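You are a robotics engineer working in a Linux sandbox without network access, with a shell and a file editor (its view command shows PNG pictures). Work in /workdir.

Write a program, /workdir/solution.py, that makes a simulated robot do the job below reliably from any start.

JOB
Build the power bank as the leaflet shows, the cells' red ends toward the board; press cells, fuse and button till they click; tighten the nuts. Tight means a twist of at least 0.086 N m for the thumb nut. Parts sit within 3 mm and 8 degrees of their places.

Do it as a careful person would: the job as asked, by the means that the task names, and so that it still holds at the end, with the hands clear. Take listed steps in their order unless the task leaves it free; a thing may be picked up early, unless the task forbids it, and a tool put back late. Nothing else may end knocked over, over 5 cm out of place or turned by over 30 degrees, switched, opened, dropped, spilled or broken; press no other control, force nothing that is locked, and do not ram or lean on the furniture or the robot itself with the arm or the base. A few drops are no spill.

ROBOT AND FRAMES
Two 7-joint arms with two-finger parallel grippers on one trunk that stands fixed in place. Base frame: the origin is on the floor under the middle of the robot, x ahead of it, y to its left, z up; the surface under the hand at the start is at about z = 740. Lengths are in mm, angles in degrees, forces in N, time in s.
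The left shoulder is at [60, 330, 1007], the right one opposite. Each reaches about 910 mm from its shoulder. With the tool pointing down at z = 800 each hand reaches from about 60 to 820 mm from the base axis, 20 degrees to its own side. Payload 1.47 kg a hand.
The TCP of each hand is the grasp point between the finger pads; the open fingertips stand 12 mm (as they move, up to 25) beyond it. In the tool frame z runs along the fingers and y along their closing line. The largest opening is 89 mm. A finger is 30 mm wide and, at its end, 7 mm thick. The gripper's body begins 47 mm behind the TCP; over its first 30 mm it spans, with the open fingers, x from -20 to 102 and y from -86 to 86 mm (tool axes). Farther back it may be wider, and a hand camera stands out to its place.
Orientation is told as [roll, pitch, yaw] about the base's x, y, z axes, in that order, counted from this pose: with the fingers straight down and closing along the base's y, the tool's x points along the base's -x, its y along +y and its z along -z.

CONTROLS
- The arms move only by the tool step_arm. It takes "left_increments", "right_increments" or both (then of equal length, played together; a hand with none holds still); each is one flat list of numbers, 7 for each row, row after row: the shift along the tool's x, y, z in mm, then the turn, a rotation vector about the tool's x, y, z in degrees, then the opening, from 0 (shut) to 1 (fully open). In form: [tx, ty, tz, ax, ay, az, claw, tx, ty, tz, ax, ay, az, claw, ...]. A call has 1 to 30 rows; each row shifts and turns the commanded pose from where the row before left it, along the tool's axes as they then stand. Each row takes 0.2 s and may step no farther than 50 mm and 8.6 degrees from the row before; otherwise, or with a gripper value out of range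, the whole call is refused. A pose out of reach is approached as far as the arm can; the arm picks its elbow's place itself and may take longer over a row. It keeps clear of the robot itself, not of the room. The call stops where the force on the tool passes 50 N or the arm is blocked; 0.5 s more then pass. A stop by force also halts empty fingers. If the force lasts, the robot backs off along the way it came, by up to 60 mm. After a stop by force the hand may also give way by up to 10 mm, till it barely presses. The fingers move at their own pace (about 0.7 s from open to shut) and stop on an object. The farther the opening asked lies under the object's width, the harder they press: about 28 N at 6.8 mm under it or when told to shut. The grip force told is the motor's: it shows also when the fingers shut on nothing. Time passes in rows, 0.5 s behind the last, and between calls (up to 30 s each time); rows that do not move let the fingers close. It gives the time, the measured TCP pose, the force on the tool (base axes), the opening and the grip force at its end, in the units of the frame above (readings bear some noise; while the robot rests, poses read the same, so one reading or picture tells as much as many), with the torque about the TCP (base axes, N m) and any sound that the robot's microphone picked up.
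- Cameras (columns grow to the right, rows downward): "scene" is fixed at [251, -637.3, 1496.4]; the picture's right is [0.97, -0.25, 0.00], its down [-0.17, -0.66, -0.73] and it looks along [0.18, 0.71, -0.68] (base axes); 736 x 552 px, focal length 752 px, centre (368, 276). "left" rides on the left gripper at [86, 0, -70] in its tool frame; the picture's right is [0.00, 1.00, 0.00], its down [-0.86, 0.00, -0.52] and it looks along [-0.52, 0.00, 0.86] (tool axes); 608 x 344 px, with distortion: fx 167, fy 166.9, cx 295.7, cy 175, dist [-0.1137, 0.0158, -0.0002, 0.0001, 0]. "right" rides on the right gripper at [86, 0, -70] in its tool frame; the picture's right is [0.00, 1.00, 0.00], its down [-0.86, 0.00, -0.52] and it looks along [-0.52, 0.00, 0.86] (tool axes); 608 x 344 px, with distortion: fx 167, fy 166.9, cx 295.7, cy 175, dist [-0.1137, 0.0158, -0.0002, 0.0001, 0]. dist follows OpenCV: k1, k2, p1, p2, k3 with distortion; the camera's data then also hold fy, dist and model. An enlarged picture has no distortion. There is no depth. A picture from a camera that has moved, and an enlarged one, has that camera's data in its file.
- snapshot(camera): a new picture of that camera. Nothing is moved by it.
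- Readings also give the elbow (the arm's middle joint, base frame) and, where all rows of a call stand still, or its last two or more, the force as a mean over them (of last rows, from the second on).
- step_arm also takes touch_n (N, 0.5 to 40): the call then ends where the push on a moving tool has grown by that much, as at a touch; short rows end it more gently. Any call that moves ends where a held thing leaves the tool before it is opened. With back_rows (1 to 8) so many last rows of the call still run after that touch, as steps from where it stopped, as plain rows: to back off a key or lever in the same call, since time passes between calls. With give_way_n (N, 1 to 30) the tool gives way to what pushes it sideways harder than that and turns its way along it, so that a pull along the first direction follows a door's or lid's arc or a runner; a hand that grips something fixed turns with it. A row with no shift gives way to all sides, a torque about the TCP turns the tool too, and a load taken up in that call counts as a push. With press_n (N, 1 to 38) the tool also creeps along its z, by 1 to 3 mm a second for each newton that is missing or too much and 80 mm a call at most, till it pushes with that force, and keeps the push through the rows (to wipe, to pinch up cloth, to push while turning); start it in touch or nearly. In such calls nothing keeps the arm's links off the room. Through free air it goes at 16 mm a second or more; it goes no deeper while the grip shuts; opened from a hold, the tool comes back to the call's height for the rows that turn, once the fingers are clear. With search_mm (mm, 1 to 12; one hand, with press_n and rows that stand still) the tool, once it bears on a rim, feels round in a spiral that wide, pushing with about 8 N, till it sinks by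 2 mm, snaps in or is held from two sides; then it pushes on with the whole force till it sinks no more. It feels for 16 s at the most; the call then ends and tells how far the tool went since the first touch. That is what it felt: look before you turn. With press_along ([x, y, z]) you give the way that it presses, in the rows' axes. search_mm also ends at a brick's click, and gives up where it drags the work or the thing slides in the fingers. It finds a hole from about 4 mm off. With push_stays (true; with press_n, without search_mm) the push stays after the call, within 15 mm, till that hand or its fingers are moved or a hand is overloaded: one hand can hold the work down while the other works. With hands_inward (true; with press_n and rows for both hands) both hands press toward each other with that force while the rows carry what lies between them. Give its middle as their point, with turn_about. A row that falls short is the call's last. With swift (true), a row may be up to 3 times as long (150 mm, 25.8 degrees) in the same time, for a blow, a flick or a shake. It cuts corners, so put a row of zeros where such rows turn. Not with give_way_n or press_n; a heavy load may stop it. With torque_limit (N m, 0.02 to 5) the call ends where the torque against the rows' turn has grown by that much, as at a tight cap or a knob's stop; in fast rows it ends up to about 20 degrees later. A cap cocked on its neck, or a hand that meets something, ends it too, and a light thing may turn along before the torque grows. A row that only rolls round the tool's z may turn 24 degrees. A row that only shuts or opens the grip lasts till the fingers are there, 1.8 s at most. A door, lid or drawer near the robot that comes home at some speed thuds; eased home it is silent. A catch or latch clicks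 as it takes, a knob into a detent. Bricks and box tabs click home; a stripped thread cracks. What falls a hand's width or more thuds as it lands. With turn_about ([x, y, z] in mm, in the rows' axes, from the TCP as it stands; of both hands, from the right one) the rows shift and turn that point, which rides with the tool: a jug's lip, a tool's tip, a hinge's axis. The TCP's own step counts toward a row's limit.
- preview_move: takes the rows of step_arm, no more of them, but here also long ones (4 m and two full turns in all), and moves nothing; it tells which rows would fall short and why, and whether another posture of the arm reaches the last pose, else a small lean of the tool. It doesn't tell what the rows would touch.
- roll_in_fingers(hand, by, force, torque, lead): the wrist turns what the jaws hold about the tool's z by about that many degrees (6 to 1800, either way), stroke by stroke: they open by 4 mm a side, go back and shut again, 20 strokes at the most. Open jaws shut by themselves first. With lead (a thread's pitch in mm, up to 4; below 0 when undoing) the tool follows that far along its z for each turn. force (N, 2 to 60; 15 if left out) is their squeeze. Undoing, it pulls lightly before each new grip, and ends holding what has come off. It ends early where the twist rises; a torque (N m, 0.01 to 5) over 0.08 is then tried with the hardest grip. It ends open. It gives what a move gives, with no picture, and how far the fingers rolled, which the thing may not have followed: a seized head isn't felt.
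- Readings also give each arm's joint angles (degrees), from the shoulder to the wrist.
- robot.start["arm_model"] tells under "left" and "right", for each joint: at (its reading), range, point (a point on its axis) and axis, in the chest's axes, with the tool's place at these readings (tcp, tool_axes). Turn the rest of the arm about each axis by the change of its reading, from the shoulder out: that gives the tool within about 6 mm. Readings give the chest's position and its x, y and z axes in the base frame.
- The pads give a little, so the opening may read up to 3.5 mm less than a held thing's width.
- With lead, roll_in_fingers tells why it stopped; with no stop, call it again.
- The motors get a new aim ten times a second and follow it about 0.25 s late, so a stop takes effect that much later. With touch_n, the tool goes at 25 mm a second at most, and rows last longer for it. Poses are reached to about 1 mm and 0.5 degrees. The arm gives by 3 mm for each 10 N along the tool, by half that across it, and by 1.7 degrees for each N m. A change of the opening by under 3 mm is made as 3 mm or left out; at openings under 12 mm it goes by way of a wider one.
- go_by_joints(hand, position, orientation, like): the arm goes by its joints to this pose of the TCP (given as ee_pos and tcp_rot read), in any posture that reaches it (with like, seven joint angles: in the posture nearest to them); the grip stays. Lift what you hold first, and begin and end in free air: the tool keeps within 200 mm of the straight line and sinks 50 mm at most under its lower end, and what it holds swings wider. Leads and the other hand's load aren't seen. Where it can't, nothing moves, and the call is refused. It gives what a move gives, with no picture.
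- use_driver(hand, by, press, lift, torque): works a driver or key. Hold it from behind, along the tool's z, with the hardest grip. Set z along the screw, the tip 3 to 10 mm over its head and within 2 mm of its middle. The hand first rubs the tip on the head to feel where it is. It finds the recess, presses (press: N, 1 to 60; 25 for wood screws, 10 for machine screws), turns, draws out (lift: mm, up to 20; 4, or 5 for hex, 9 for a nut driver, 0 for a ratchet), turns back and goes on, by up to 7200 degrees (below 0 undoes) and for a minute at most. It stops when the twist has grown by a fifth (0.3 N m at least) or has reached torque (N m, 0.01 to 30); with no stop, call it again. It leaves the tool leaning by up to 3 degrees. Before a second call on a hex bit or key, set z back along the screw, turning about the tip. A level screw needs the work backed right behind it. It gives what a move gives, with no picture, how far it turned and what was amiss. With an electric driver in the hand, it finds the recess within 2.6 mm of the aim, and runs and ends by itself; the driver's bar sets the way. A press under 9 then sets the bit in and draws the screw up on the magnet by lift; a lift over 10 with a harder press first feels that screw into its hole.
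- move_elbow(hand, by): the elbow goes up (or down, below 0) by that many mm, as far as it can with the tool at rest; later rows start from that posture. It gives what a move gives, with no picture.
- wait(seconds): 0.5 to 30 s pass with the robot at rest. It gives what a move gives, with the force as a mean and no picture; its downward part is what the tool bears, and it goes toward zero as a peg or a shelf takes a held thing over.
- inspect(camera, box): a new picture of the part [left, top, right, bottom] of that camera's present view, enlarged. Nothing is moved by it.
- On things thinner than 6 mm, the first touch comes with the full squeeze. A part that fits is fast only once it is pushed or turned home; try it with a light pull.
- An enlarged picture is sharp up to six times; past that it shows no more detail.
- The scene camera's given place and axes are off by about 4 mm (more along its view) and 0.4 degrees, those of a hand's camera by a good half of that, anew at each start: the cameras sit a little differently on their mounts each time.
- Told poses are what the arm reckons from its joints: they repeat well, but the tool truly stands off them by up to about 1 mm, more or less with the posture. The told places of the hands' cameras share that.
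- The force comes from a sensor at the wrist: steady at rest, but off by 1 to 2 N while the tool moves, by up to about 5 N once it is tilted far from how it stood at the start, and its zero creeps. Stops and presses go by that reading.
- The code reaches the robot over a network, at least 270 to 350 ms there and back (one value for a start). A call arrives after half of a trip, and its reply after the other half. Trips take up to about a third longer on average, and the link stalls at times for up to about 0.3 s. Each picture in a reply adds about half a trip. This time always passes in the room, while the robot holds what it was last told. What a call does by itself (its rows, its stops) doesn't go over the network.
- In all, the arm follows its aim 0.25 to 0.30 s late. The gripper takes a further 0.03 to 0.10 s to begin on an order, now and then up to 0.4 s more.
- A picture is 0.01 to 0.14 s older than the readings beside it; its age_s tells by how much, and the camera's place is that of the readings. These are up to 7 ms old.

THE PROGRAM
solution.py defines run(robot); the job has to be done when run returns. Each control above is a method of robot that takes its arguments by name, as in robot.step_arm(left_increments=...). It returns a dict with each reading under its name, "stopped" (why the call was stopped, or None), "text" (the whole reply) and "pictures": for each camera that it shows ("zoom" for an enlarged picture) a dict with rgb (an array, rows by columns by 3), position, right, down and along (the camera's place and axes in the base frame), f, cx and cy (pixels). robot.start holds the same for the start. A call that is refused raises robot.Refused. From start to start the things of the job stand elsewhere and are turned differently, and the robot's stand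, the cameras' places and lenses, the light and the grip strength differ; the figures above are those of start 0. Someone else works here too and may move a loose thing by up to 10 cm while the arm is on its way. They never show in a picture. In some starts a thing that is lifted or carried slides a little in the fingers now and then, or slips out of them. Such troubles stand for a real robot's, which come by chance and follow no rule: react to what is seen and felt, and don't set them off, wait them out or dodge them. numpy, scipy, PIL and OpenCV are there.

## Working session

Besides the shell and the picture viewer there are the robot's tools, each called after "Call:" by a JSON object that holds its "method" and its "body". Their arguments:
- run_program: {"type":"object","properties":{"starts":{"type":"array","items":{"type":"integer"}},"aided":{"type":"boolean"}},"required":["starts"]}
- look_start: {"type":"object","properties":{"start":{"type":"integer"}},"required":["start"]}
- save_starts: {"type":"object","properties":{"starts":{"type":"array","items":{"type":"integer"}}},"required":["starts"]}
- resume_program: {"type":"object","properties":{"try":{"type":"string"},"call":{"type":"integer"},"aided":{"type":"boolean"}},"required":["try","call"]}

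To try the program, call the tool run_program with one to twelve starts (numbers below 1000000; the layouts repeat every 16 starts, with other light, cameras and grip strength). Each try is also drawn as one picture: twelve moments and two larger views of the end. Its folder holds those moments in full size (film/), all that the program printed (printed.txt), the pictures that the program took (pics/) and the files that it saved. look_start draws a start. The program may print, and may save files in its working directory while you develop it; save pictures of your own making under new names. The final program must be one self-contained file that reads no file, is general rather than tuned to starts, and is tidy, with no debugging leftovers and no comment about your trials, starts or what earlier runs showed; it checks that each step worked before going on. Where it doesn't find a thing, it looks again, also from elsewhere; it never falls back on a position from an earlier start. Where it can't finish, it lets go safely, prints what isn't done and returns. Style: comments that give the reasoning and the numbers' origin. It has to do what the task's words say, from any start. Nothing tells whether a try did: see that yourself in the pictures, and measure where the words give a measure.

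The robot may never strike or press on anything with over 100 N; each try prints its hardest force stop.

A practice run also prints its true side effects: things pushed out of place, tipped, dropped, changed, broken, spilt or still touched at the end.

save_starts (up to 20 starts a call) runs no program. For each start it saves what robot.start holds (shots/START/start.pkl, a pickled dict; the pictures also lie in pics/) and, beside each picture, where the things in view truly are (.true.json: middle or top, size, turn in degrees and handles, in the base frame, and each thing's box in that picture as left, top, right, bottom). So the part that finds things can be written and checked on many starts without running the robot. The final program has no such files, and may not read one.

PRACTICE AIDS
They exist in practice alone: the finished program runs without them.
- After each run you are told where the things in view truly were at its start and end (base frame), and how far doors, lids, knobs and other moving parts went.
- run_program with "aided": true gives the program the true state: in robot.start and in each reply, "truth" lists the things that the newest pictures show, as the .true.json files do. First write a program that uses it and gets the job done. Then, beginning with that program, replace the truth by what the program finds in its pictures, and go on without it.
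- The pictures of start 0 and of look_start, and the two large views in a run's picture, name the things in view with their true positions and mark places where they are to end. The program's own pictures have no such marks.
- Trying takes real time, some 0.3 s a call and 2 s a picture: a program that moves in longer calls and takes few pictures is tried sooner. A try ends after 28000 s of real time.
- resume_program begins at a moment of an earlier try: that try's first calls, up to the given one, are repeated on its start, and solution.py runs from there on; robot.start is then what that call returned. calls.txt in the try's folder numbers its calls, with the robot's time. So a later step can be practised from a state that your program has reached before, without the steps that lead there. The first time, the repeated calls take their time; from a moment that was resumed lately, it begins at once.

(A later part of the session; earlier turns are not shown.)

```bash
cd /workdir; cat sol/05_kit.py
```

```text
# ---------------------------------------------------------------- the kit and the leaflet

@dataclass
class Rest:
    """A way in which a part can lie: the axis that is up, the one along its length, and its size from above."""
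    up: np.ndarray
    along: np.ndarray
    length: float
    width: float
    round: bool = False
    ground: str = "table"  # what it most likely lies on

    def axes(self, yaw):
        return turn(z=yaw) @ frame(self.along, self.up).T


@dataclass
class Grip:
    """A way to hold a part: to seat it, to turn it upright by way of the other hand, or just to shift it."""
    use: str
    up: np.ndarray      # the part's axis that points at the hand
    across: np.ndarray  # the one along which the fingers close
    width: float
    middles: tuple      # where the fingers' middle may lie along across x up, the best first
    tips: tuple         # where their tips may lie along up, the best first

    def holds(self):
        """The tool's poses in the part's frame, each with a cost."""
        side = np.cross(self.across, self.up)
        for middle in self.middles:
            for rank, tip in enumerate(self.tips):
                for x in (side, -side):
                    if self.use != "turn" or x[2] < 0:  # the top must stick out away from the camera
                        yield (pose(middle * side + (tip + fingertip(self.width)) * self.up, frame(x, -self.up)),
                               (abs(middle) - abs(self.middles[0])) / 20 + rank * 0.3)


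@dataclass(eq=False)
class Kind:
    name: str
    model: Model
    tint: str
    rests: list
    grips: list
    turns: int          # how many turns about z leave it the same
    slack: float        # a part that stops higher than this over its seat has missed its guides
    forces: tuple = ()  # pushes to try, one after the other, till it clicks
    axis: np.ndarray = None  # if it is round about one
    taken: Grip = None       # how the second hand takes it
    stand: float = 0.0       # how high over the table its stand holds it upright

    def shown(self, T):
        """The model of what can be seen of it when it is left to itself at T."""
        return SLOTTED_PLATE if self.model is PLATE and T[2, 2] > 0.9 else self.model

    def symmetries(self):
        return [at(yaw=360 * i / self.turns) for i in range(self.turns)]

    def upright(self, T):
        """A lying round part looks the same however it is rolled: the roll that its rests and grips reckon with."""
        if self.axis is None or abs(T[2, :3] @ self.axis) > 0.7:
            return T
        along = T[:3, :3] @ self.axis
        return pose(T[:3, 3], frame(along, UP - along[2] * along) @ frame(self.axis, X if self.axis[2] else UP).T)

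    def level(self, T):
        """The nearest pose in which it lies flat."""
        T = self.upright(T)
        up = T[:3, np.abs(T[2, :3]).argmax()]
        return pose(T[:3, 3], swivel(up * np.sign(up[2]), UP) @ T[:3, :3])

    def foot(self, T):
        return carry(T, self.model.corners)[:, 2].min()


def swivel(a, b):
    """The least rotation that takes direction a to b."""
    normal = np.cross(a, b)
    return turn(*unit(normal) * np.degrees(np.arctan2(np.linalg.norm(normal), a @ b)))


def both_ways(*distances):
    return (0, *distances, *(-d for d in distances))


# A finger is 30 mm wide. To be turned, a part is held with its top 6 to 9 mm beside the
# fingers, and the second hand takes it 1.5 mm less deep than that.
PLATE_RESTS = [Rest(UP, X, 49, 5, ground="wood"), Rest(Y, X, 49, 24)]
PLATE_FLAT = [Grip("turn", Y, X, 49, (-11,), (-0.8,)), Grip("shift", Y, X, 49, both_ways(10, 20), (-0.8,)),
              Grip("shift", Y, UP, 24, both_ways(10, 20, 30), (-0.8,))]


def plate_kind(tip):
    grip = Grip("seat", UP, Y, 3.1, (0,), (tip,))
    return Kind("contact plate", PLATE, "green", PLATE_RESTS, [grip, *PLATE_FLAT], 2, 3.0, taken=grip, stand=3.0)


PLATES = plate_kind(5.5)
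END_PLATE = plate_kind(8.5)  # the fingers don't fit between the case's corner posts, so they stay over its rim
CELLS = Kind("cell", CELL, "blue", [Rest(UP, X, 60, 18)],
             [Grip("seat", UP, Y, CELL_D, both_ways(6, 12), (-2.8, -1.4)),
              Grip("shift", UP, Y, CELL_D, (18, -18, 26, -26), (-2.8, -1.4)),
              Grip("shift", UP, X, 64.8, both_ways(10), (-3, 0))], 1, 4.0, (14, 22, 30, 36), X)
CLAMPS = Kind("cell clamp", CLAMP, "grey", [Rest(UP, X, 49, 14)],
              [Grip("seat", UP, Y, 14, both_ways(5), (-2.2,)),
               Grip("shift", UP, Y, 14, both_ways(12, 20, 28), (-2.2, 0)),
               Grip("shift", UP, X, 49, both_ways(8, 15), (-2.2, 0))], 2, 2.5)
BOARDS = Kind("circuit board", BOARD, "green", [Rest(UP, X, 46, 46)],
              [Grip("seat", UP, X, 16, (4,), (5.5,))], 1, 2.0)  # by the switch, clear of the fuse's holder
FUSES = Kind("fuse", FUSE, "orange", [Rest(Y, X, 19, 11)],
             [Grip("turn", Y, X, 19, (-16,), (-1.8,)), Grip("shift", Y, X, 19, both_ways(7, 14), (-1.8, 0)),
              Grip("shift", Y, UP, 17.5, both_ways(9, 18), (-1.8,))], 2, 8.0, (6, 14, 22, 30, 37),
             taken=Grip("seat", UP, X, 19, (9,), (0.5,)))  # the fingers stand aside, clear of the case's wall
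CAPS = Kind("button cap", CAP, "red", [Rest(X, UP, 16, 13), Rest(UP, X, 13, 13, True)],
            [Grip("seat", UP, Y, 13, (0,), (1,)), Grip("shift", UP, Y, 13, both_ways(6, 11), (1,)),
             Grip("turn", X, Y, 13, (15.5,), (-4, -2)), Grip("shift", X, Y, 13, both_ways(8, 15), (-4, -2)),
             Grip("shift", X, UP, 16, both_ways(8, 14), (-4, 1))], 24, 2.8, (10, 16, 24), UP,
            Grip("seat", UP, Y, 13, (0,), (1,)))
COVERS = Kind("cover", COVER, "clear", [Rest(UP, X, 224, 56)],
              [Grip("seat", UP, Y, 56, both_ways(15, 30), (-1.5,))], 1, 2.5, stand=14.0)
NUTS = Kind("thumb nut", NUT, "brass", [Rest(UP, X, 16, 16, True), Rest(X, UP, 11, 16)],
            [Grip("seat", UP, Y, 15.8, (0,), (-2.5, 0)), Grip("shift", UP, Y, 15.8, (6, -6, 11, -11), (-2.5, 2)),
             Grip("turn", X, Y, 15.8, (16.5,), (-4.5, -2)), Grip("shift", X, Y, 15.8, both_ways(8, 14), (-4.5, -2))],
            24, 9.0, axis=UP, taken=Grip("shift", UP, Y, 15.8, (0,), (0,)))

BOARD_SEAT = at(0, BOARD_Y, BOARD_Z + 1, -90)
COVER_TOP = RIM + 5
STUD = Model([rod(0, 0, 4, (COVER_TOP - 3, STUD_TOP), "brass", rounding=(0, 1))], 0.5)


@dataclass(eq=False)
class Step:
    kind: Kind
    seat: np.ndarray        # the part's pose in the case
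    lowest_tip: float = 0.0  # where the fingers must let it drop, how far down they may go
    widest: float = np.inf   # how far from the case's middle line the fingers may stand without meeting its wall
    slant: float = 0.0       # how much the push leans toward the case's -x


# The leaflet's order. It leaves free whether the fuse or the cap comes first.
STEPS = [*(Step(PLATES, at(0, y, FLOOR + 12)) for y in PLATE_Y[:2]),
         Step(END_PLATE, at(0, PLATE_Y[2], FLOOR + 12), RIM + 0.3),
         *(Step(CELLS, at(x, y, FLOOR + CELL_D / 2, -90), RIM + 0.5) for y in BAY_Y for x in BAY_X),
         *(Step(CLAMPS, at(0, y, CELL_TOP + 3.7)) for y in BAY_Y),
         Step(BOARDS, BOARD_SEAT),
         # The fuse's holder lies outside of the three pegs that bear the board, so a straight push tips the board out.
         Step(FUSES, BOARD_SEAT @ at(0.95, 17.1, 8.8 + 5.2), widest=12, slant=0.25),
         Step(CAPS, BOARD_SEAT @ at(0, 0, 13 + 8)),
         Step(COVERS, at(0, 0, RIM + 2.5, -90)),
         *(Step(NUTS, at(x, y, COVER_TOP + 5.5)) for x, y in STUDS)]


# ---------------------------------------------------------------- finding and measuring parts

def sightings(kind, views, low, high, table_z, step, least):
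    """Places that look like such a part from above, best first: (score, pose, rest)."""
    found = []
    for rest in kind.rests:
        heights = kind.model.corners @ rest.up
        plan = Plan(views, low, high, table_z + 0.75 * np.ptp(heights), step, kind.tint)
        pattern = blot(kind.tint, rest.ground, rest.length, rest.width, rest.round)
        for score, point, yaw in plan.match(pattern, least, max(12, rest.length / 2)):
            found.append((score, pose((*point[:2], table_z - heights.min()), rest.axes(yaw)), rest))
    return sorted(found, key=lambda f: -f[0])


def on_sight_line(T, view, rises):
    return [pose(view.slide(T[:3, 3], T[2, 3] + rise), T[:3, :3]) for rise in rises]


def recognise(kind, T, rest, views):
    """Fits a sighting in the first of the views, trying each way round and each height that it might lie at."""
    model, options = kind.shown(T), []
    spin = 0 if rest.round else 12 if rest.length < 100 else 3
    along = frame(T[:3, :3] @ rest.along, UP)
    for yaw in [0] if rest.round else range(0, 360, 90 if rest.length == rest.width else 180):
        guess = pose(T[:3, 3], turn(z=yaw) @ T[:3, :3])
        for reach, step, width, some in ((6, 1.5, 1.5, views[:1]), (2, 0.7, 0.8, views)):
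            guess, _ = search(model, around(guess, (reach + rest.length / 25, reach, 0, 0, 0, spin * reach / 6),
                                            (step, step, 1, 1, 1, max(spin, 1) * step / 6), along), some, width)
            rises = np.arange(0, 46, 1.5) + T[2, 3] - guess[2, 3]
            guess, score = search(model, on_sight_line(guess, views[0], rises), views, width)
        options.append((score, guess))
    return max(options, key=lambda o: o[0])[1]


def measure(kind, T, views, table_z):
    """Fits a part that lies near T, flat or leaning on something, in views from several places."""
    model = kind.shown(T)
    tilts = [0 if abs(T[2, i]) > 0.7 or (kind.axis is not None and kind.axis[i]) else 27 for i in range(3)]
    leaning, _ = search(model, around(T, (0, 0, 0, *tilts), (1, 1, 1, 4.5, 4.5, 4.5), T[:3, :3]), views, 1.2)
    leaning, _ = search(model, around(leaning, (2, 2, 3, *np.sign(tilts) * 3), (1, 1, 1, 3, 3, 3), T[:3, :3]), views, 0.8)
    leaning = refine(model, leaning, views, (2, 2, 2, 4, 4, 4))
    flat = refine(model, kind.level(T), views, (2, 2, 2, 0.1, 0.1, 4))
    fits = [(leaning.match - 0.08, leaning), (flat.match, flat)]
    # Most likely it lies on the table, whose height was felt, or on its stand.
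    sink = kind.foot(flat.pose) - table_z - (kind.stand if T[2, 2] > 0.9 else 0)
    if abs(sink) < 10:
        lying, = on_sight_line(flat.pose, views[0], [-sink])
        lying, _ = search(model, around(lying, (1.5, 1.5, 0, 0, 0, 0), (0.5,) * 6), views, 0.6)
        lying = refine(model, lying, views, (2, 2, 0.25, 0.1, 0.1, 4))
        fits.append((lying.match + 0.1, lying))
    fit = max(fits, key=lambda f: f[0])[1]
    fit.pose = hole_down(fit.pose, views) if kind is CAPS else hole_ahead(fit.pose, views) if kind is COVERS else fit.pose
    fit.pose = kind.upright(fit.pose)
    return fit


def parts_near(kind, point, views, table_z):
    """Fits of what looks like such a part in any of the views, the likeliest and nearest first."""
    reach, step = (130, 2) if kind is COVERS else (85, 1)
    found = [(score - span(T[:3, 3], point) / 100, T, rest, view) for view in views
             for score, T, rest in sightings(kind, [view], point[:2] - reach, point[:2] + reach, table_z, step, 0.35)[:6]]
    found.sort(key=lambda f: -f[0])
    for _ in range(4):
        same = [span(f[1][:3, 3], found[0][1][:3, 3]) < 10 for f in found]
        rivals = {id(rest): (T, rest, view) for (_, T, rest, view), near in zip(found[::-1], same[::-1]) if near}
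        found = [f for f, near in zip(found, same) if not near]
        fits = [measure(kind, recognise(kind, T, rest, sorted(views, key=lambda v: v is not view)), views, table_z)
                for T, rest, view in rivals.values()]
        if fits:
            yield max(fits, key=lambda fit: fit.match)


def hole_down(T, views):
    """The cap's pose with its hole at -z. Only that dark spot tells its ends apart."""
    facing = [T[:3, 2] @ unit(view.camera[:3, 3] - T[:3, 3]) for view in views]
    best = np.abs(facing).argmax()
    end, view = np.sign(facing[best]), views[best]
    if abs(facing[best]) < 0.25:
        return T
    spot, face = (np.median(sample(view.rgb[..., 0], view.project(carry(T, rod(0, 0, d, (0, 0)).corners(8 * end)))))
                  for d in (2, 8))
    note("cap end", facing, spot, face)  # dev
    return T if (spot < 0.8 * face) == (end < 0) else T @ pose(axes=turn(x=180))


def hole_ahead(T, views):
    """The cover's pose with the button's hole at +x: there its tint is missing in every view."""
    def tinted(P):
        ring = carry(P, rod(-BOARD_Y, 0, 8, (0, 0)).corners(0))
        return max(sample(view.tint("clear"), view.project(ring)).mean() for view in views)
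    return min((T, T @ at(yaw=180)), key=tinted)


def spill(kind, T, views, tint):
    """How much of this colour lies just outside of the part's outline, on each of its sides."""
    outlines = [Outline(kind.shown(T), T, view) for view in views]
    sides = np.concatenate([o.sides for o in outlines])
    outside = np.concatenate([sample(o.view.tint(tint), o.uv + 2 * o.scale * o.normal) for o in outlines])
    return [outside[sides == side].mean() for side in range(6) if (sides == side).sum() >= 5] or [1.0]


def genuine(kind, fit, views, table_z, built):
    """Whether a fit is the loose part itself, and not a piece of something else of its colour."""
    T = fit.pose
    if fit.match < 0.35 or colour_share(kind, T, views) < 0.4 or max(spill(kind, T, views, kind.tint)) > 0.5:
        return False
    if any(model.contains(carry(inverse(P) @ T, kind.model.corners / 2)).any() for model, P in built if model is not CASE):
        return False
    if kind is CLAMPS:  # the bars of the cover's stand look alike through the cover
        return min(spill(kind, T, views, "clear")) < 0.5 or kind.foot(T) > table_z + COVERS.stand
    if kind.model is PLATE and fit.match < 0.65:  # a piece of the circuit board looks like a plate
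        board = next(parts_near(BOARDS, T[:3, 3], views, table_z), None)
        return board is None or board.match < 0.35 or span(board.pose[:3, 3], T[:3, 3]) > 30
    return True


def colour_share(kind, T, views):
    """How much of the part's outline is filled with its colour, in the view with the least glare."""
    masks = [silhouette(kind.model, T, view) for view in views]
    return max(float(view.tint(kind.tint)[mask].sum()) / max(mask.sum(), 1) for view, mask in zip(views, masks))
```

```bash
cd /workdir; cat sol/06_bench.py; sed -n 1,290p sol/07_job.py
```

```text
# ---------------------------------------------------------------- the bench

def square(middle, half):
    return np.array(middle) + [(x, y, 0) for x in (-half, half) for y in (-half, half)]


class Bench:
    """What views from high up tell: the table's edges, the leaflet's foot, free places and likely parts."""
    LOW, HIGH = (160, -400), (860, 400)  # all that the arms reach in front of the robot

    def __init__(self, views):
        self.views, self.leads = views, {}
        self.plan = plan = Plan(views, self.LOW, self.HIGH, TABLE_Z, 2)
        table = cv2.medianBlur((plan.layer("table") > 0.5).astype(np.uint8), 3)
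        self.room = cv2.distanceTransform(table, cv2.DIST_L2, 3) * plan.step
        count, labels, stats, _ = cv2.connectedComponentsWithStats((self.room > 6).astype(np.uint8))
        if count < 2:
            raise Stuck("the table is not in view")
        areas = stats[1:, cv2.CC_STAT_AREA]
        wide = np.isin(labels, 1 + np.flatnonzero(areas > 0.1 * areas.max())).astype(np.uint8)
        self.top = cv2.fillConvexPoly(np.zeros(table.shape, np.float32), cv2.convexHull(cv2.findNonZero(wide)), 1)
        self.last_x = self.LOW[0] + plan.step * (len(table) - table[::-1].argmax(0))  # where the table is last seen

    def case_guess(self):
        """The case is the long grey thing on a wooden jig."""
        pattern = [Patch("grey", 1, 216, 50), Patch("grey", -1, 224, 56, border=8), Patch("wood", 0.5, 224, 56, border=6)]
        found = Plan(self.views, self.LOW, self.HIGH, TABLE_Z + 20, 3).match(pattern, 0.9, 250)
        return at(*found[0][1][:2], TABLE_Z, found[0][2] - 90) if found else None

    def leaflet_foot(self, case):
        ys = self.LOW[1] + self.plan.step * np.arange(len(self.last_x))
        return np.percentile(self.last_x[np.abs(ys - case[1, 3]) < 200], 10)

    def on_table(self, points):
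        return self.plan.read(self.top, points) > 0.5

    def leads_for(self, kind):
        """Where such parts seem to lie. The list is kept, so that a lead is followed only once."""
        if kind.name not in self.leads:
            found = []
            for _, T, _ in sightings(kind, self.views, self.LOW, self.HIGH, TABLE_Z, 2, 0.45):
                if self.on_table(square(T[:3, 3], 8)).any() and all(span(T[:3, 3], p) > 15 for p in found):
                    found.append(T[:3, 3])
            if kind.model is PLATE:  # they share their colour with the circuit board
                found.sort(key=lambda p: any(span(p, board) < 38 for board in self.leads_for(BOARDS)[:1]))
            self.leads[kind.name] = found
        return self.leads[kind.name]


class Relief:
    """How high things stand round a part, told from their colours in a view from above."""
    HEIGHTS = {"table": 0, "wood": 7.2, "black": 8, "brass": 12, "orange": 12, "red": 20, "blue": 20, "clear": 20, "green": 28}
    UNKNOWN = 40

    def __init__(self, view, kind, T, bench, table_z, built):
        self.plan = plan = Plan([view], T[:2, 3] - 90, T[:2, 3] + 90, table_z, 1)
        shares = np.array([plan.layer(t) for t in self.HEIGHTS] + [np.full(plan.known.shape, 0.4)])
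        heights = np.array([*self.HEIGHTS.values(), self.UNKNOWN], np.float32)[shares.argmax(0)]
        places = np.stack(np.meshgrid(*(np.arange(n) + low for n, low in zip(heights.shape, plan.low)), indexing="ij"), -1)
        heights[~bench.on_table(places) | ~plan.known] = 0
        itself = cv2.dilate(silhouette(kind.model, T, view).astype(np.uint8), np.ones((5, 5), np.uint8))
        heights[sample(itself, plan.pixels[0]) > 0] = 0
        heights = cv2.morphologyEx(heights, cv2.MORPH_OPEN, np.ones((3, 3), np.uint8))  # blended colours along edges
        broad = cv2.morphologyEx(heights, cv2.MORPH_OPEN, np.ones((9, 9), np.uint8))
        heights[(heights == self.UNKNOWN) & (broad < self.UNKNOWN)] = 12  # screw heads and highlights
        # The power bank is known better from its models than from its colours.
        solids = [carry(P, np.vstack([s.corners(s.bottom), s.corners(s.top)])) for model, P in built for s in model.solids]
        for corners in sorted(solids, key=lambda c: c[:, 2].max()):
            hull = cv2.convexHull(np.round((corners[:, :2] - plan.low)[:, ::-1] * 16).astype(np.int32))
            cv2.fillConvexPoly(heights, hull, float(corners[:, 2].max() - table_z), shift=4)
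        self.heights = heights + table_z

    def overlap(self, points):
        """How many of these points lie under the surface of something."""
        rows, columns = np.clip(np.round(points[:, :2] - self.plan.low).astype(int), 0, len(self.heights) - 2).T
        heights = self.heights[rows, columns]
        return int(((heights > points[:, 2]) & (heights > self.plan.z + 1)).sum())


@cache
def finger_soles(width, opening, margin):
    """Points, 1.5 mm apart, on the undersides of the fingers and on the way that they close along."""
    points, inner = [], width / 2 + 1
    for rise, thickness in ((0, 7.5), (8, 9), (17, 16), (38, 40)):
        outer = opening / 2 + thickness + margin
        ys = np.linspace(inner, outer, int((outer - inner) / 1.5) + 2)
        points += [(x, side * y, fingertip(width) - rise)
                   for x in np.linspace(-15 - margin, 15 + margin, 21) for y in ys for side in (-1, 1)]
        inner = outer
    return np.array(points)


# ---------------------------------------------------------------- the job

# The outermost points of the gripper and its camera, in the tool's frame.
HAND = np.array([(x, side * y, z) for x, y, z in ((108, 28, -47), (20, 86, -47), (-20, 86, -47), (15, 22, 25), (-15, 22, 25))
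                 for side in (-1, 1)], float)


@dataclass
class Grasp:
    cost: float
    arm: Arm
    grip: Grip
    tool: np.ndarray
    opening: float
    part: np.ndarray  # the part's pose, out of its symmetric ones, that the grip refers to


def squared(pose_in_hand, grip):
    """A part's pose between the pads once they have centred and aligned it."""
    across = pose_in_hand[:3, :3] @ grip.across
    return pose(pose_in_hand[:3, 3] * [1, 0, 1], swivel(across, Y * np.sign(across[1])) @ pose_in_hand[:3, :3])


class Job:
    def __init__(self, robot):
        self.arms = [Arm(robot, "right"), Arm(robot, "left")]
        self.robot, self.done, self.surveys = robot, [], 0
        self.bench, self.leaflet_x = None, np.inf
        self.hints = []   # places to look at first for the present step's part
        self.failed = []  # tool poses at which the fingers met something
        self.fast = set()  # steps whose part has clicked or come tight

    def other(self, arm):
        return self.arms[arm is self.arms[0]]

    def strain(self, arm, T):
        points = carry(T, HAND)  # the leaflet leans back by 31 degrees from its foot
        return arm.strain(T) if (points[:, 0] < self.leaflet_x - 8 + 0.55 * (points[:, 2] - TABLE_Z)).all() else np.inf

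    def go(self, arm, goal, opening=None):
        self.other(arm).park()
        arm.travel(goal, opening)

    def built(self, arm, but=None):
        """The models of what has been put together so far, with their poses."""
        things = [(CASE, arm.case)] + [(step.kind.model, arm.case @ step.seat) for step in self.done]
        return [thing for thing in things if thing[0] is not but]

    # ------------------------------------------------------------ getting to know the place

    def survey(self):
        """Maps the bench from high up; each time from another place, as glare and shadows depend on it."""
        x, views = (500, 400, 590)[self.surveys % 3], []
        self.surveys += 1
        for arm in self.arms:
            arm.rise()
        for arm in sorted(self.arms, key=lambda a: a.parked):
            arm.travel(tool_at(x, 200 * arm.side, 1040, 90 * arm.side), OPEN)
        for arm in self.arms:
            own = [arm.eye.look([(a, b * arm.side, TABLE_Z) for a in xs for b in ys])
                   for xs in ((160, 520), (500, 860)) for ys in ((-10, 200), (190, 400))]
            if arm.eye.table_colour is None:
                arm.eye.table_colour = table_colour(own)
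            views += own
        self.bench = Bench(views)

    def find_kit(self):
        for _ in range(3):
            self.survey()
            case = self.bench.case_guess()
            if case is not None:
                self.leaflet_x = self.bench.leaflet_foot(case)
                note("case", case[:3, 3], "leaflet", self.leaflet_x)  # dev
                for arm in self.arms:
                    case = self.calibrate(arm, case)
                return
        raise Stuck("the case was not found")

    def calibrate(self, arm, case):
        """Corrects the arm's camera from four sides of the case, and feels how high the case's rim is."""
        views = []
        for roll, height in ((-120, 165), (-40, 95), (40, 165), (120, 95))[::1 if arm.joints[6] < 0 else -1]:
            heading = bearing(case[:3, 3] - arm.shoulder)
            self.go(arm, tool_at(*case[:2, 3], TABLE_Z + height, heading + arm.side * (roll + 180)), OPEN)
            views.append(arm.eye.look(square(carry(case, (0, 0, 20)), 60)))
        fits = [[find_case(case @ at(yaw=yaw), view, 9) for view in views] for yaw in (0, 180)]
        fits = max(fits, key=lambda both: sum(fit.match for fit in both))  # which end is the board's
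        middle = np.mean([fit.pose[:3, 3] for fit in fits], 0)
        case = at(*middle[:2], TABLE_Z, bearing(sum(fit.pose[:3, 0] for fit in fits)))
        note("cal fits", [round(f.match, 2) for f in fits], case[:3, 3], bearing(case[:3, 0]))  # dev
        rim = carry(case, (-26.5, 24, RIM + fingertip(0)))
        touch = min((tool_at(*rim, bearing(case[:3, 0]) + yaw) for yaw in (0, 180)), key=arm.strain)
        arm.travel(arm.above(touch), 0)
        if not arm.feel(raised(touch, -5), 11):
            raise Stuck("the case is not where it was seen")
        arm.table_z = TABLE_Z + arm.tool[2, 3] - rim[2]
        arm.rise()
        arm.case = calibrate(arm.eye, views, raised(case, arm.table_z - TABLE_Z))
        note("calibrated", arm.hand, arm.table_z, six(arm.eye.correction), six(arm.case))  # dev
        return case

    # ------------------------------------------------------------ finding a part and a way to grip it

    def look_down(self, kind, point, arms):
        """Two views: one from straight above, for the room round a part, and one from aside, for depth and free of glare."""
        height, half = (190, 125) if kind is COVERS else (115, 62)
        options = []
        for arm in arms:
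            for yaw in range(0, 360, 15):
                over = tool_at(*point[:2], TABLE_Z + height, yaw)
                T = over @ at(x=-86)  # the camera rides 86 mm beside the TCP
                cost = self.strain(arm, T) + 0.3 * arm.parked + 3 * (np.linalg.norm(arm.shortfall(over)) > 0.1)
                for rank, aside in enumerate((at(x=86), at(30, 85), at(30, -85))):
                    options.append((cost + self.strain(arm, T @ aside) + 0.2 * ((rank - self.surveys + 1) % 3), arm, T, aside))
        cost, arm, T, aside = min(options, key=lambda o: o[0])
        views = []
        for goal in (T, T @ aside) if cost < np.inf else ():
            self.go(arm, goal, OPEN)
            views.append(arm.eye.look(square((*point[:2], TABLE_Z), half)))
        return arm, views

    def spot(self, kind, point, arms):
        """Looks for a loose part near the point; gives the arm that saw it, its pose and the views, or None."""
        arm, views = self.look_down(kind, point, arms)
        built = self.built(arm)
        seen = [view.behind(built) for view in views]
        for fit in parts_near(kind, point, seen, arm.table_z):
            for view in seen: note("spot", kind.name, six(fit.pose), fit.match, view=view, fits=[(kind.shown(fit.pose), fit.pose)])  # dev
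            if fit.pose[0, 3] < self.leaflet_x - 5 and genuine(kind, fit, seen, arm.table_z, built):
                return arm, fit.pose, views
        return None

    def locate(self, step):
        """Follows the hints and then the map's leads; when they run out, maps the bench anew."""
        kind, last = step.kind, None
        for fresh in range(4):
            if fresh:
                self.survey()
            leads = self.bench.leads_for(kind)
            leads[:] = [p for p in leads if p[0] < self.leaflet_x - 5]
            leads.sort(key=lambda p: bool(np.all(np.abs(carry(inverse(self.arms[0].case), p)[:2]) < (34, 118))))
            if last is not None and leads:  # most likely it is the one nearest to where it was missed
                leads.insert(0, leads.pop(int(np.argmin([span(p, last) for p in leads[:4]]))))
            for _ in range(len(self.hints) + min(len(leads), 5)):
                hinted = bool(self.hints)
                point = self.hints.pop() if hinted else leads.pop(0)
                found = self.spot(kind, point, self.arms)
                if found:
                    leads[:] = [p for p in leads if span(p, found[1][:3, 3]) > 15]
                    return found
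                last = point if last is None else last
                if not fresh:
                    break
        raise Stuck(f"no {kind.name} was found")

    def seat_strain(self, arm, step, hold):
        """The least strain with which a part that is held so goes into its seat, and its turn there."""
        tools = [(step.seat @ S @ hold, S) for S in step.kind.symmetries()]
        return min(((self.strain(arm, arm.case @ T) if abs(T[0, 3]) < step.widest else np.inf, S) for T, S in tools),
                   key=lambda o: o[0])

    def grasps(self, step, T, arms):
        """All grasps that the arms can do on a part at T, with their costs, obstacles aside."""
        kind = step.kind
        for grip in kind.grips:
            parts = [T @ S for S in kind.symmetries()]
            upward = [P[2, :3] @ grip.up for P in parts]
            parts = [P for P, up in zip(parts, upward) if up > max(0.75, max(upward) - 1e-3 - (1 - max(upward)) * (grip.up[2] > 0))]
            for arm in arms if parts else []:
                for hold, cost in grip.holds():
                    if grip.use == "seat":
                        cost += self.seat_strain(arm, step, hold)[0]
                    elif grip.use == "turn" and kind.taken.use == "seat":
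                        cost += min(self.seat_strain(self.other(arm), step, h)[0] for h, _ in kind.taken.holds())
                    # Any grip will do to shift a part to where a better one can be had.
                    use = "shift" if cost == np.inf else grip.use
                    cost = (0.5 if cost == np.inf else cost) + 4 * (use == "shift")
                    for P in parts:
                        tool, lean = self.leaning(arm, P @ hold, grip.width)
                        if lean and use != "shift":
                            continue
                        total = cost + self.strain(arm, tool) + lean / 10
                        if total < np.inf:
                            yield Grasp(total, arm, replace(grip, use=use), tool, 0, P)

    @staticmethod
    def leaning(arm, tool, width):
        """Out of an upright tool's range, it leans about its fingertips. Gives the pose and the angle."""
        shift = arm.shortfall(tool)
        if not 0.1 < np.linalg.norm(shift) < 100:
            return tool, 0.0
        angle = np.degrees(np.arcsin((np.linalg.norm(shift) + 3) / (WRIST + fingertip(width))))
        tips = at(z=fingertip(width))
        leant = nudged(tool @ tips, np.array([0, 0, 0, *(angle * unit(np.cross(UP, shift)))])) @ inverse(tips)
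        corners = [(x, y, fingertip(width)) for x in (-15, 15) for y in (-width / 2 - 8, width / 2 + 8)]
        return raised(leant, max(0.0, arm.table_z + 0.7 - carry(leant, corners)[:, 2].min())), angle

    def plan(self, step, T, relief, arms, present):
        """The best grasp that leaves the fingers clear of what lies round the part."""
        best = None
        for grasp in sorted(self.grasps(step, T, arms), key=lambda g: g.cost):
            if best and grasp.cost > best.cost:
                break
            grasp.cost += 0.6 * (grasp.arm is not present)
            grasp.cost += 6 * sum(span(F[:3, 3], grasp.tool[:3, 3]) < 5 and abs(F[:3, 0] @ grasp.tool[:3, 0]) > 0.97
                                  for F in self.failed)
            for gap, tight in ((4.5, 0), (2.8, 0.4), (1.6, 1.0)):
                opening = max(grasp.grip.width + 2 * gap, 12.5)  # narrower openings are reached by way of a wide one
                hits, near = (relief.overlap(carry(grasp.tool, finger_soles(grasp.grip.width, opening, margin)))
                              for margin in (0, 2))
                cost = grasp.cost + tight + min(near, 20) / 25 + (5 + hits / 10 if hits > 3 else hits / 2)
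                if best is None or cost < best.cost:
                    best = replace(grasp, cost=cost, opening=opening)
        if best is None:
            raise Setback("it lies so that no hand can take it")
        note("plan", best.arm.hand, best.grip.use, best.cost, best.opening, best.tool[:3, 3], tool_yaw(best.tool), relief=(relief, best))  # dev
        return best

    def aim_at(self, step, arm, T, views):
        """Brings a hand over the part that was seen at T. Gives the grasp, measured from three places at least."""
        def best_grasp(arms):
            return self.plan(step, T, Relief(views[0], kind, T, self.bench, arm.table_z, self.built(arm)), arms, arm)

        kind = step.kind
        grasp = best_grasp(self.arms)
        if grasp.arm is not arm:
            found = self.spot(kind, T[:3, 3], [grasp.arm])
            if not found:
                raise Setback("it is no longer where it was")
            arm, T, views = found
            grasp = best_grasp([arm])
        for _ in range(3):
            hover = self.hover(arm, grasp.tool)
            arm.travel(hover, grasp.opening)
            views = views[:2] + [arm.eye.look(np.vstack([carry(T, kind.model.corners), square(T[:3, 3], 30)]))]
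            seen = [view.behind(self.built(arm)) for view in views]
            fit = measure(kind, T, seen, arm.table_z)
            note("measure", six(fit.pose), fit.match, view=seen[-1], fits=[(kind.shown(fit.pose), fit.pose)])  # dev
            if fit.match < 0.25:
                raise Setback("it is no longer where it was")
            # The told poses differ a little from posture to posture, so the last view has the last word.
            T = refine(kind.shown(fit.pose), fit.pose, seen[-1:], (1, 1, 0.05, 0.05, 0.05, 0.3)).pose
            note("last word", six(T))  # dev
            grasp = best_grasp([arm])
            off = inverse(hover) @ self.hover(arm, grasp.tool)
            if span(off[:3, 3], (0, 0)) < 13 and np.linalg.norm(rotation_vector(off[:3, :3])) < 32:
                break
        return grasp

    @staticmethod
    def hover(arm, tool):
        return backed(tool, max(CARRY_Z - arm.lowest(tool), 35) / -tool[2, 2])

    # ------------------------------------------------------------ handling a part

    def take(self, kind, grasp):
        arm = grasp.arm
        if abs(grasp.opening - arm.asked) > 0.1:
            arm.grip(OPEN if abs(grasp.opening - arm.asked) < 3.2 and grasp.opening > 60 else grasp.opening + 8)
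            arm.grip(grasp.opening)
        way = arm.left(grasp.tool)
        arm.follow(between(arm.aim, backed(grasp.tool, way - 4), 10))
        left = arm.feel(grasp.tool, 4)
        if left > 1.8:
            self.failed.append(grasp.tool)
            raise Setback("the fingers met something on the way down")
        if left:
            arm.move(backed(arm.tool, 1.0))
        self.close(arm, kind, grasp.grip, grasp.part)
        arm.move(self.hover(arm, arm.aim), 20)

    @staticmethod
    def close(arm, kind, grip, T):
        arm.grip(0)
        if not grip.width - min(3.5, grip.width / 2) < arm.opening < grip.width + 2:  # the pads give a little
            arm.grip(max(grip.width, arm.opening) + 9)
            raise Setback("the fingers did not close on it as they should")
        arm.held = Held(kind.model, squared(inverse(arm.tool) @ T, grip))

    def set_down(self, arm, step):
        """Lays the held part on a free place, turned so that a hand can go on with it from there."""
        kind, plan = step.kind, self.bench.plan
        now = arm.aim @ arm.held.pose
        flat = kind.level(now)
        flat[2, 3] += arm.table_z - kind.foot(flat)
        places = np.array([plan.place(*index) for index in np.argwhere(self.bench.room[::5, ::5] > 22) * 5])
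        half = max(np.ptp(kind.model.corners[:, 0]) / 2 - 8, 0)
        options = []
        for yaw in range(0, 360, 20):
            along = half * (turn(z=yaw) @ flat[:3, 0])
```

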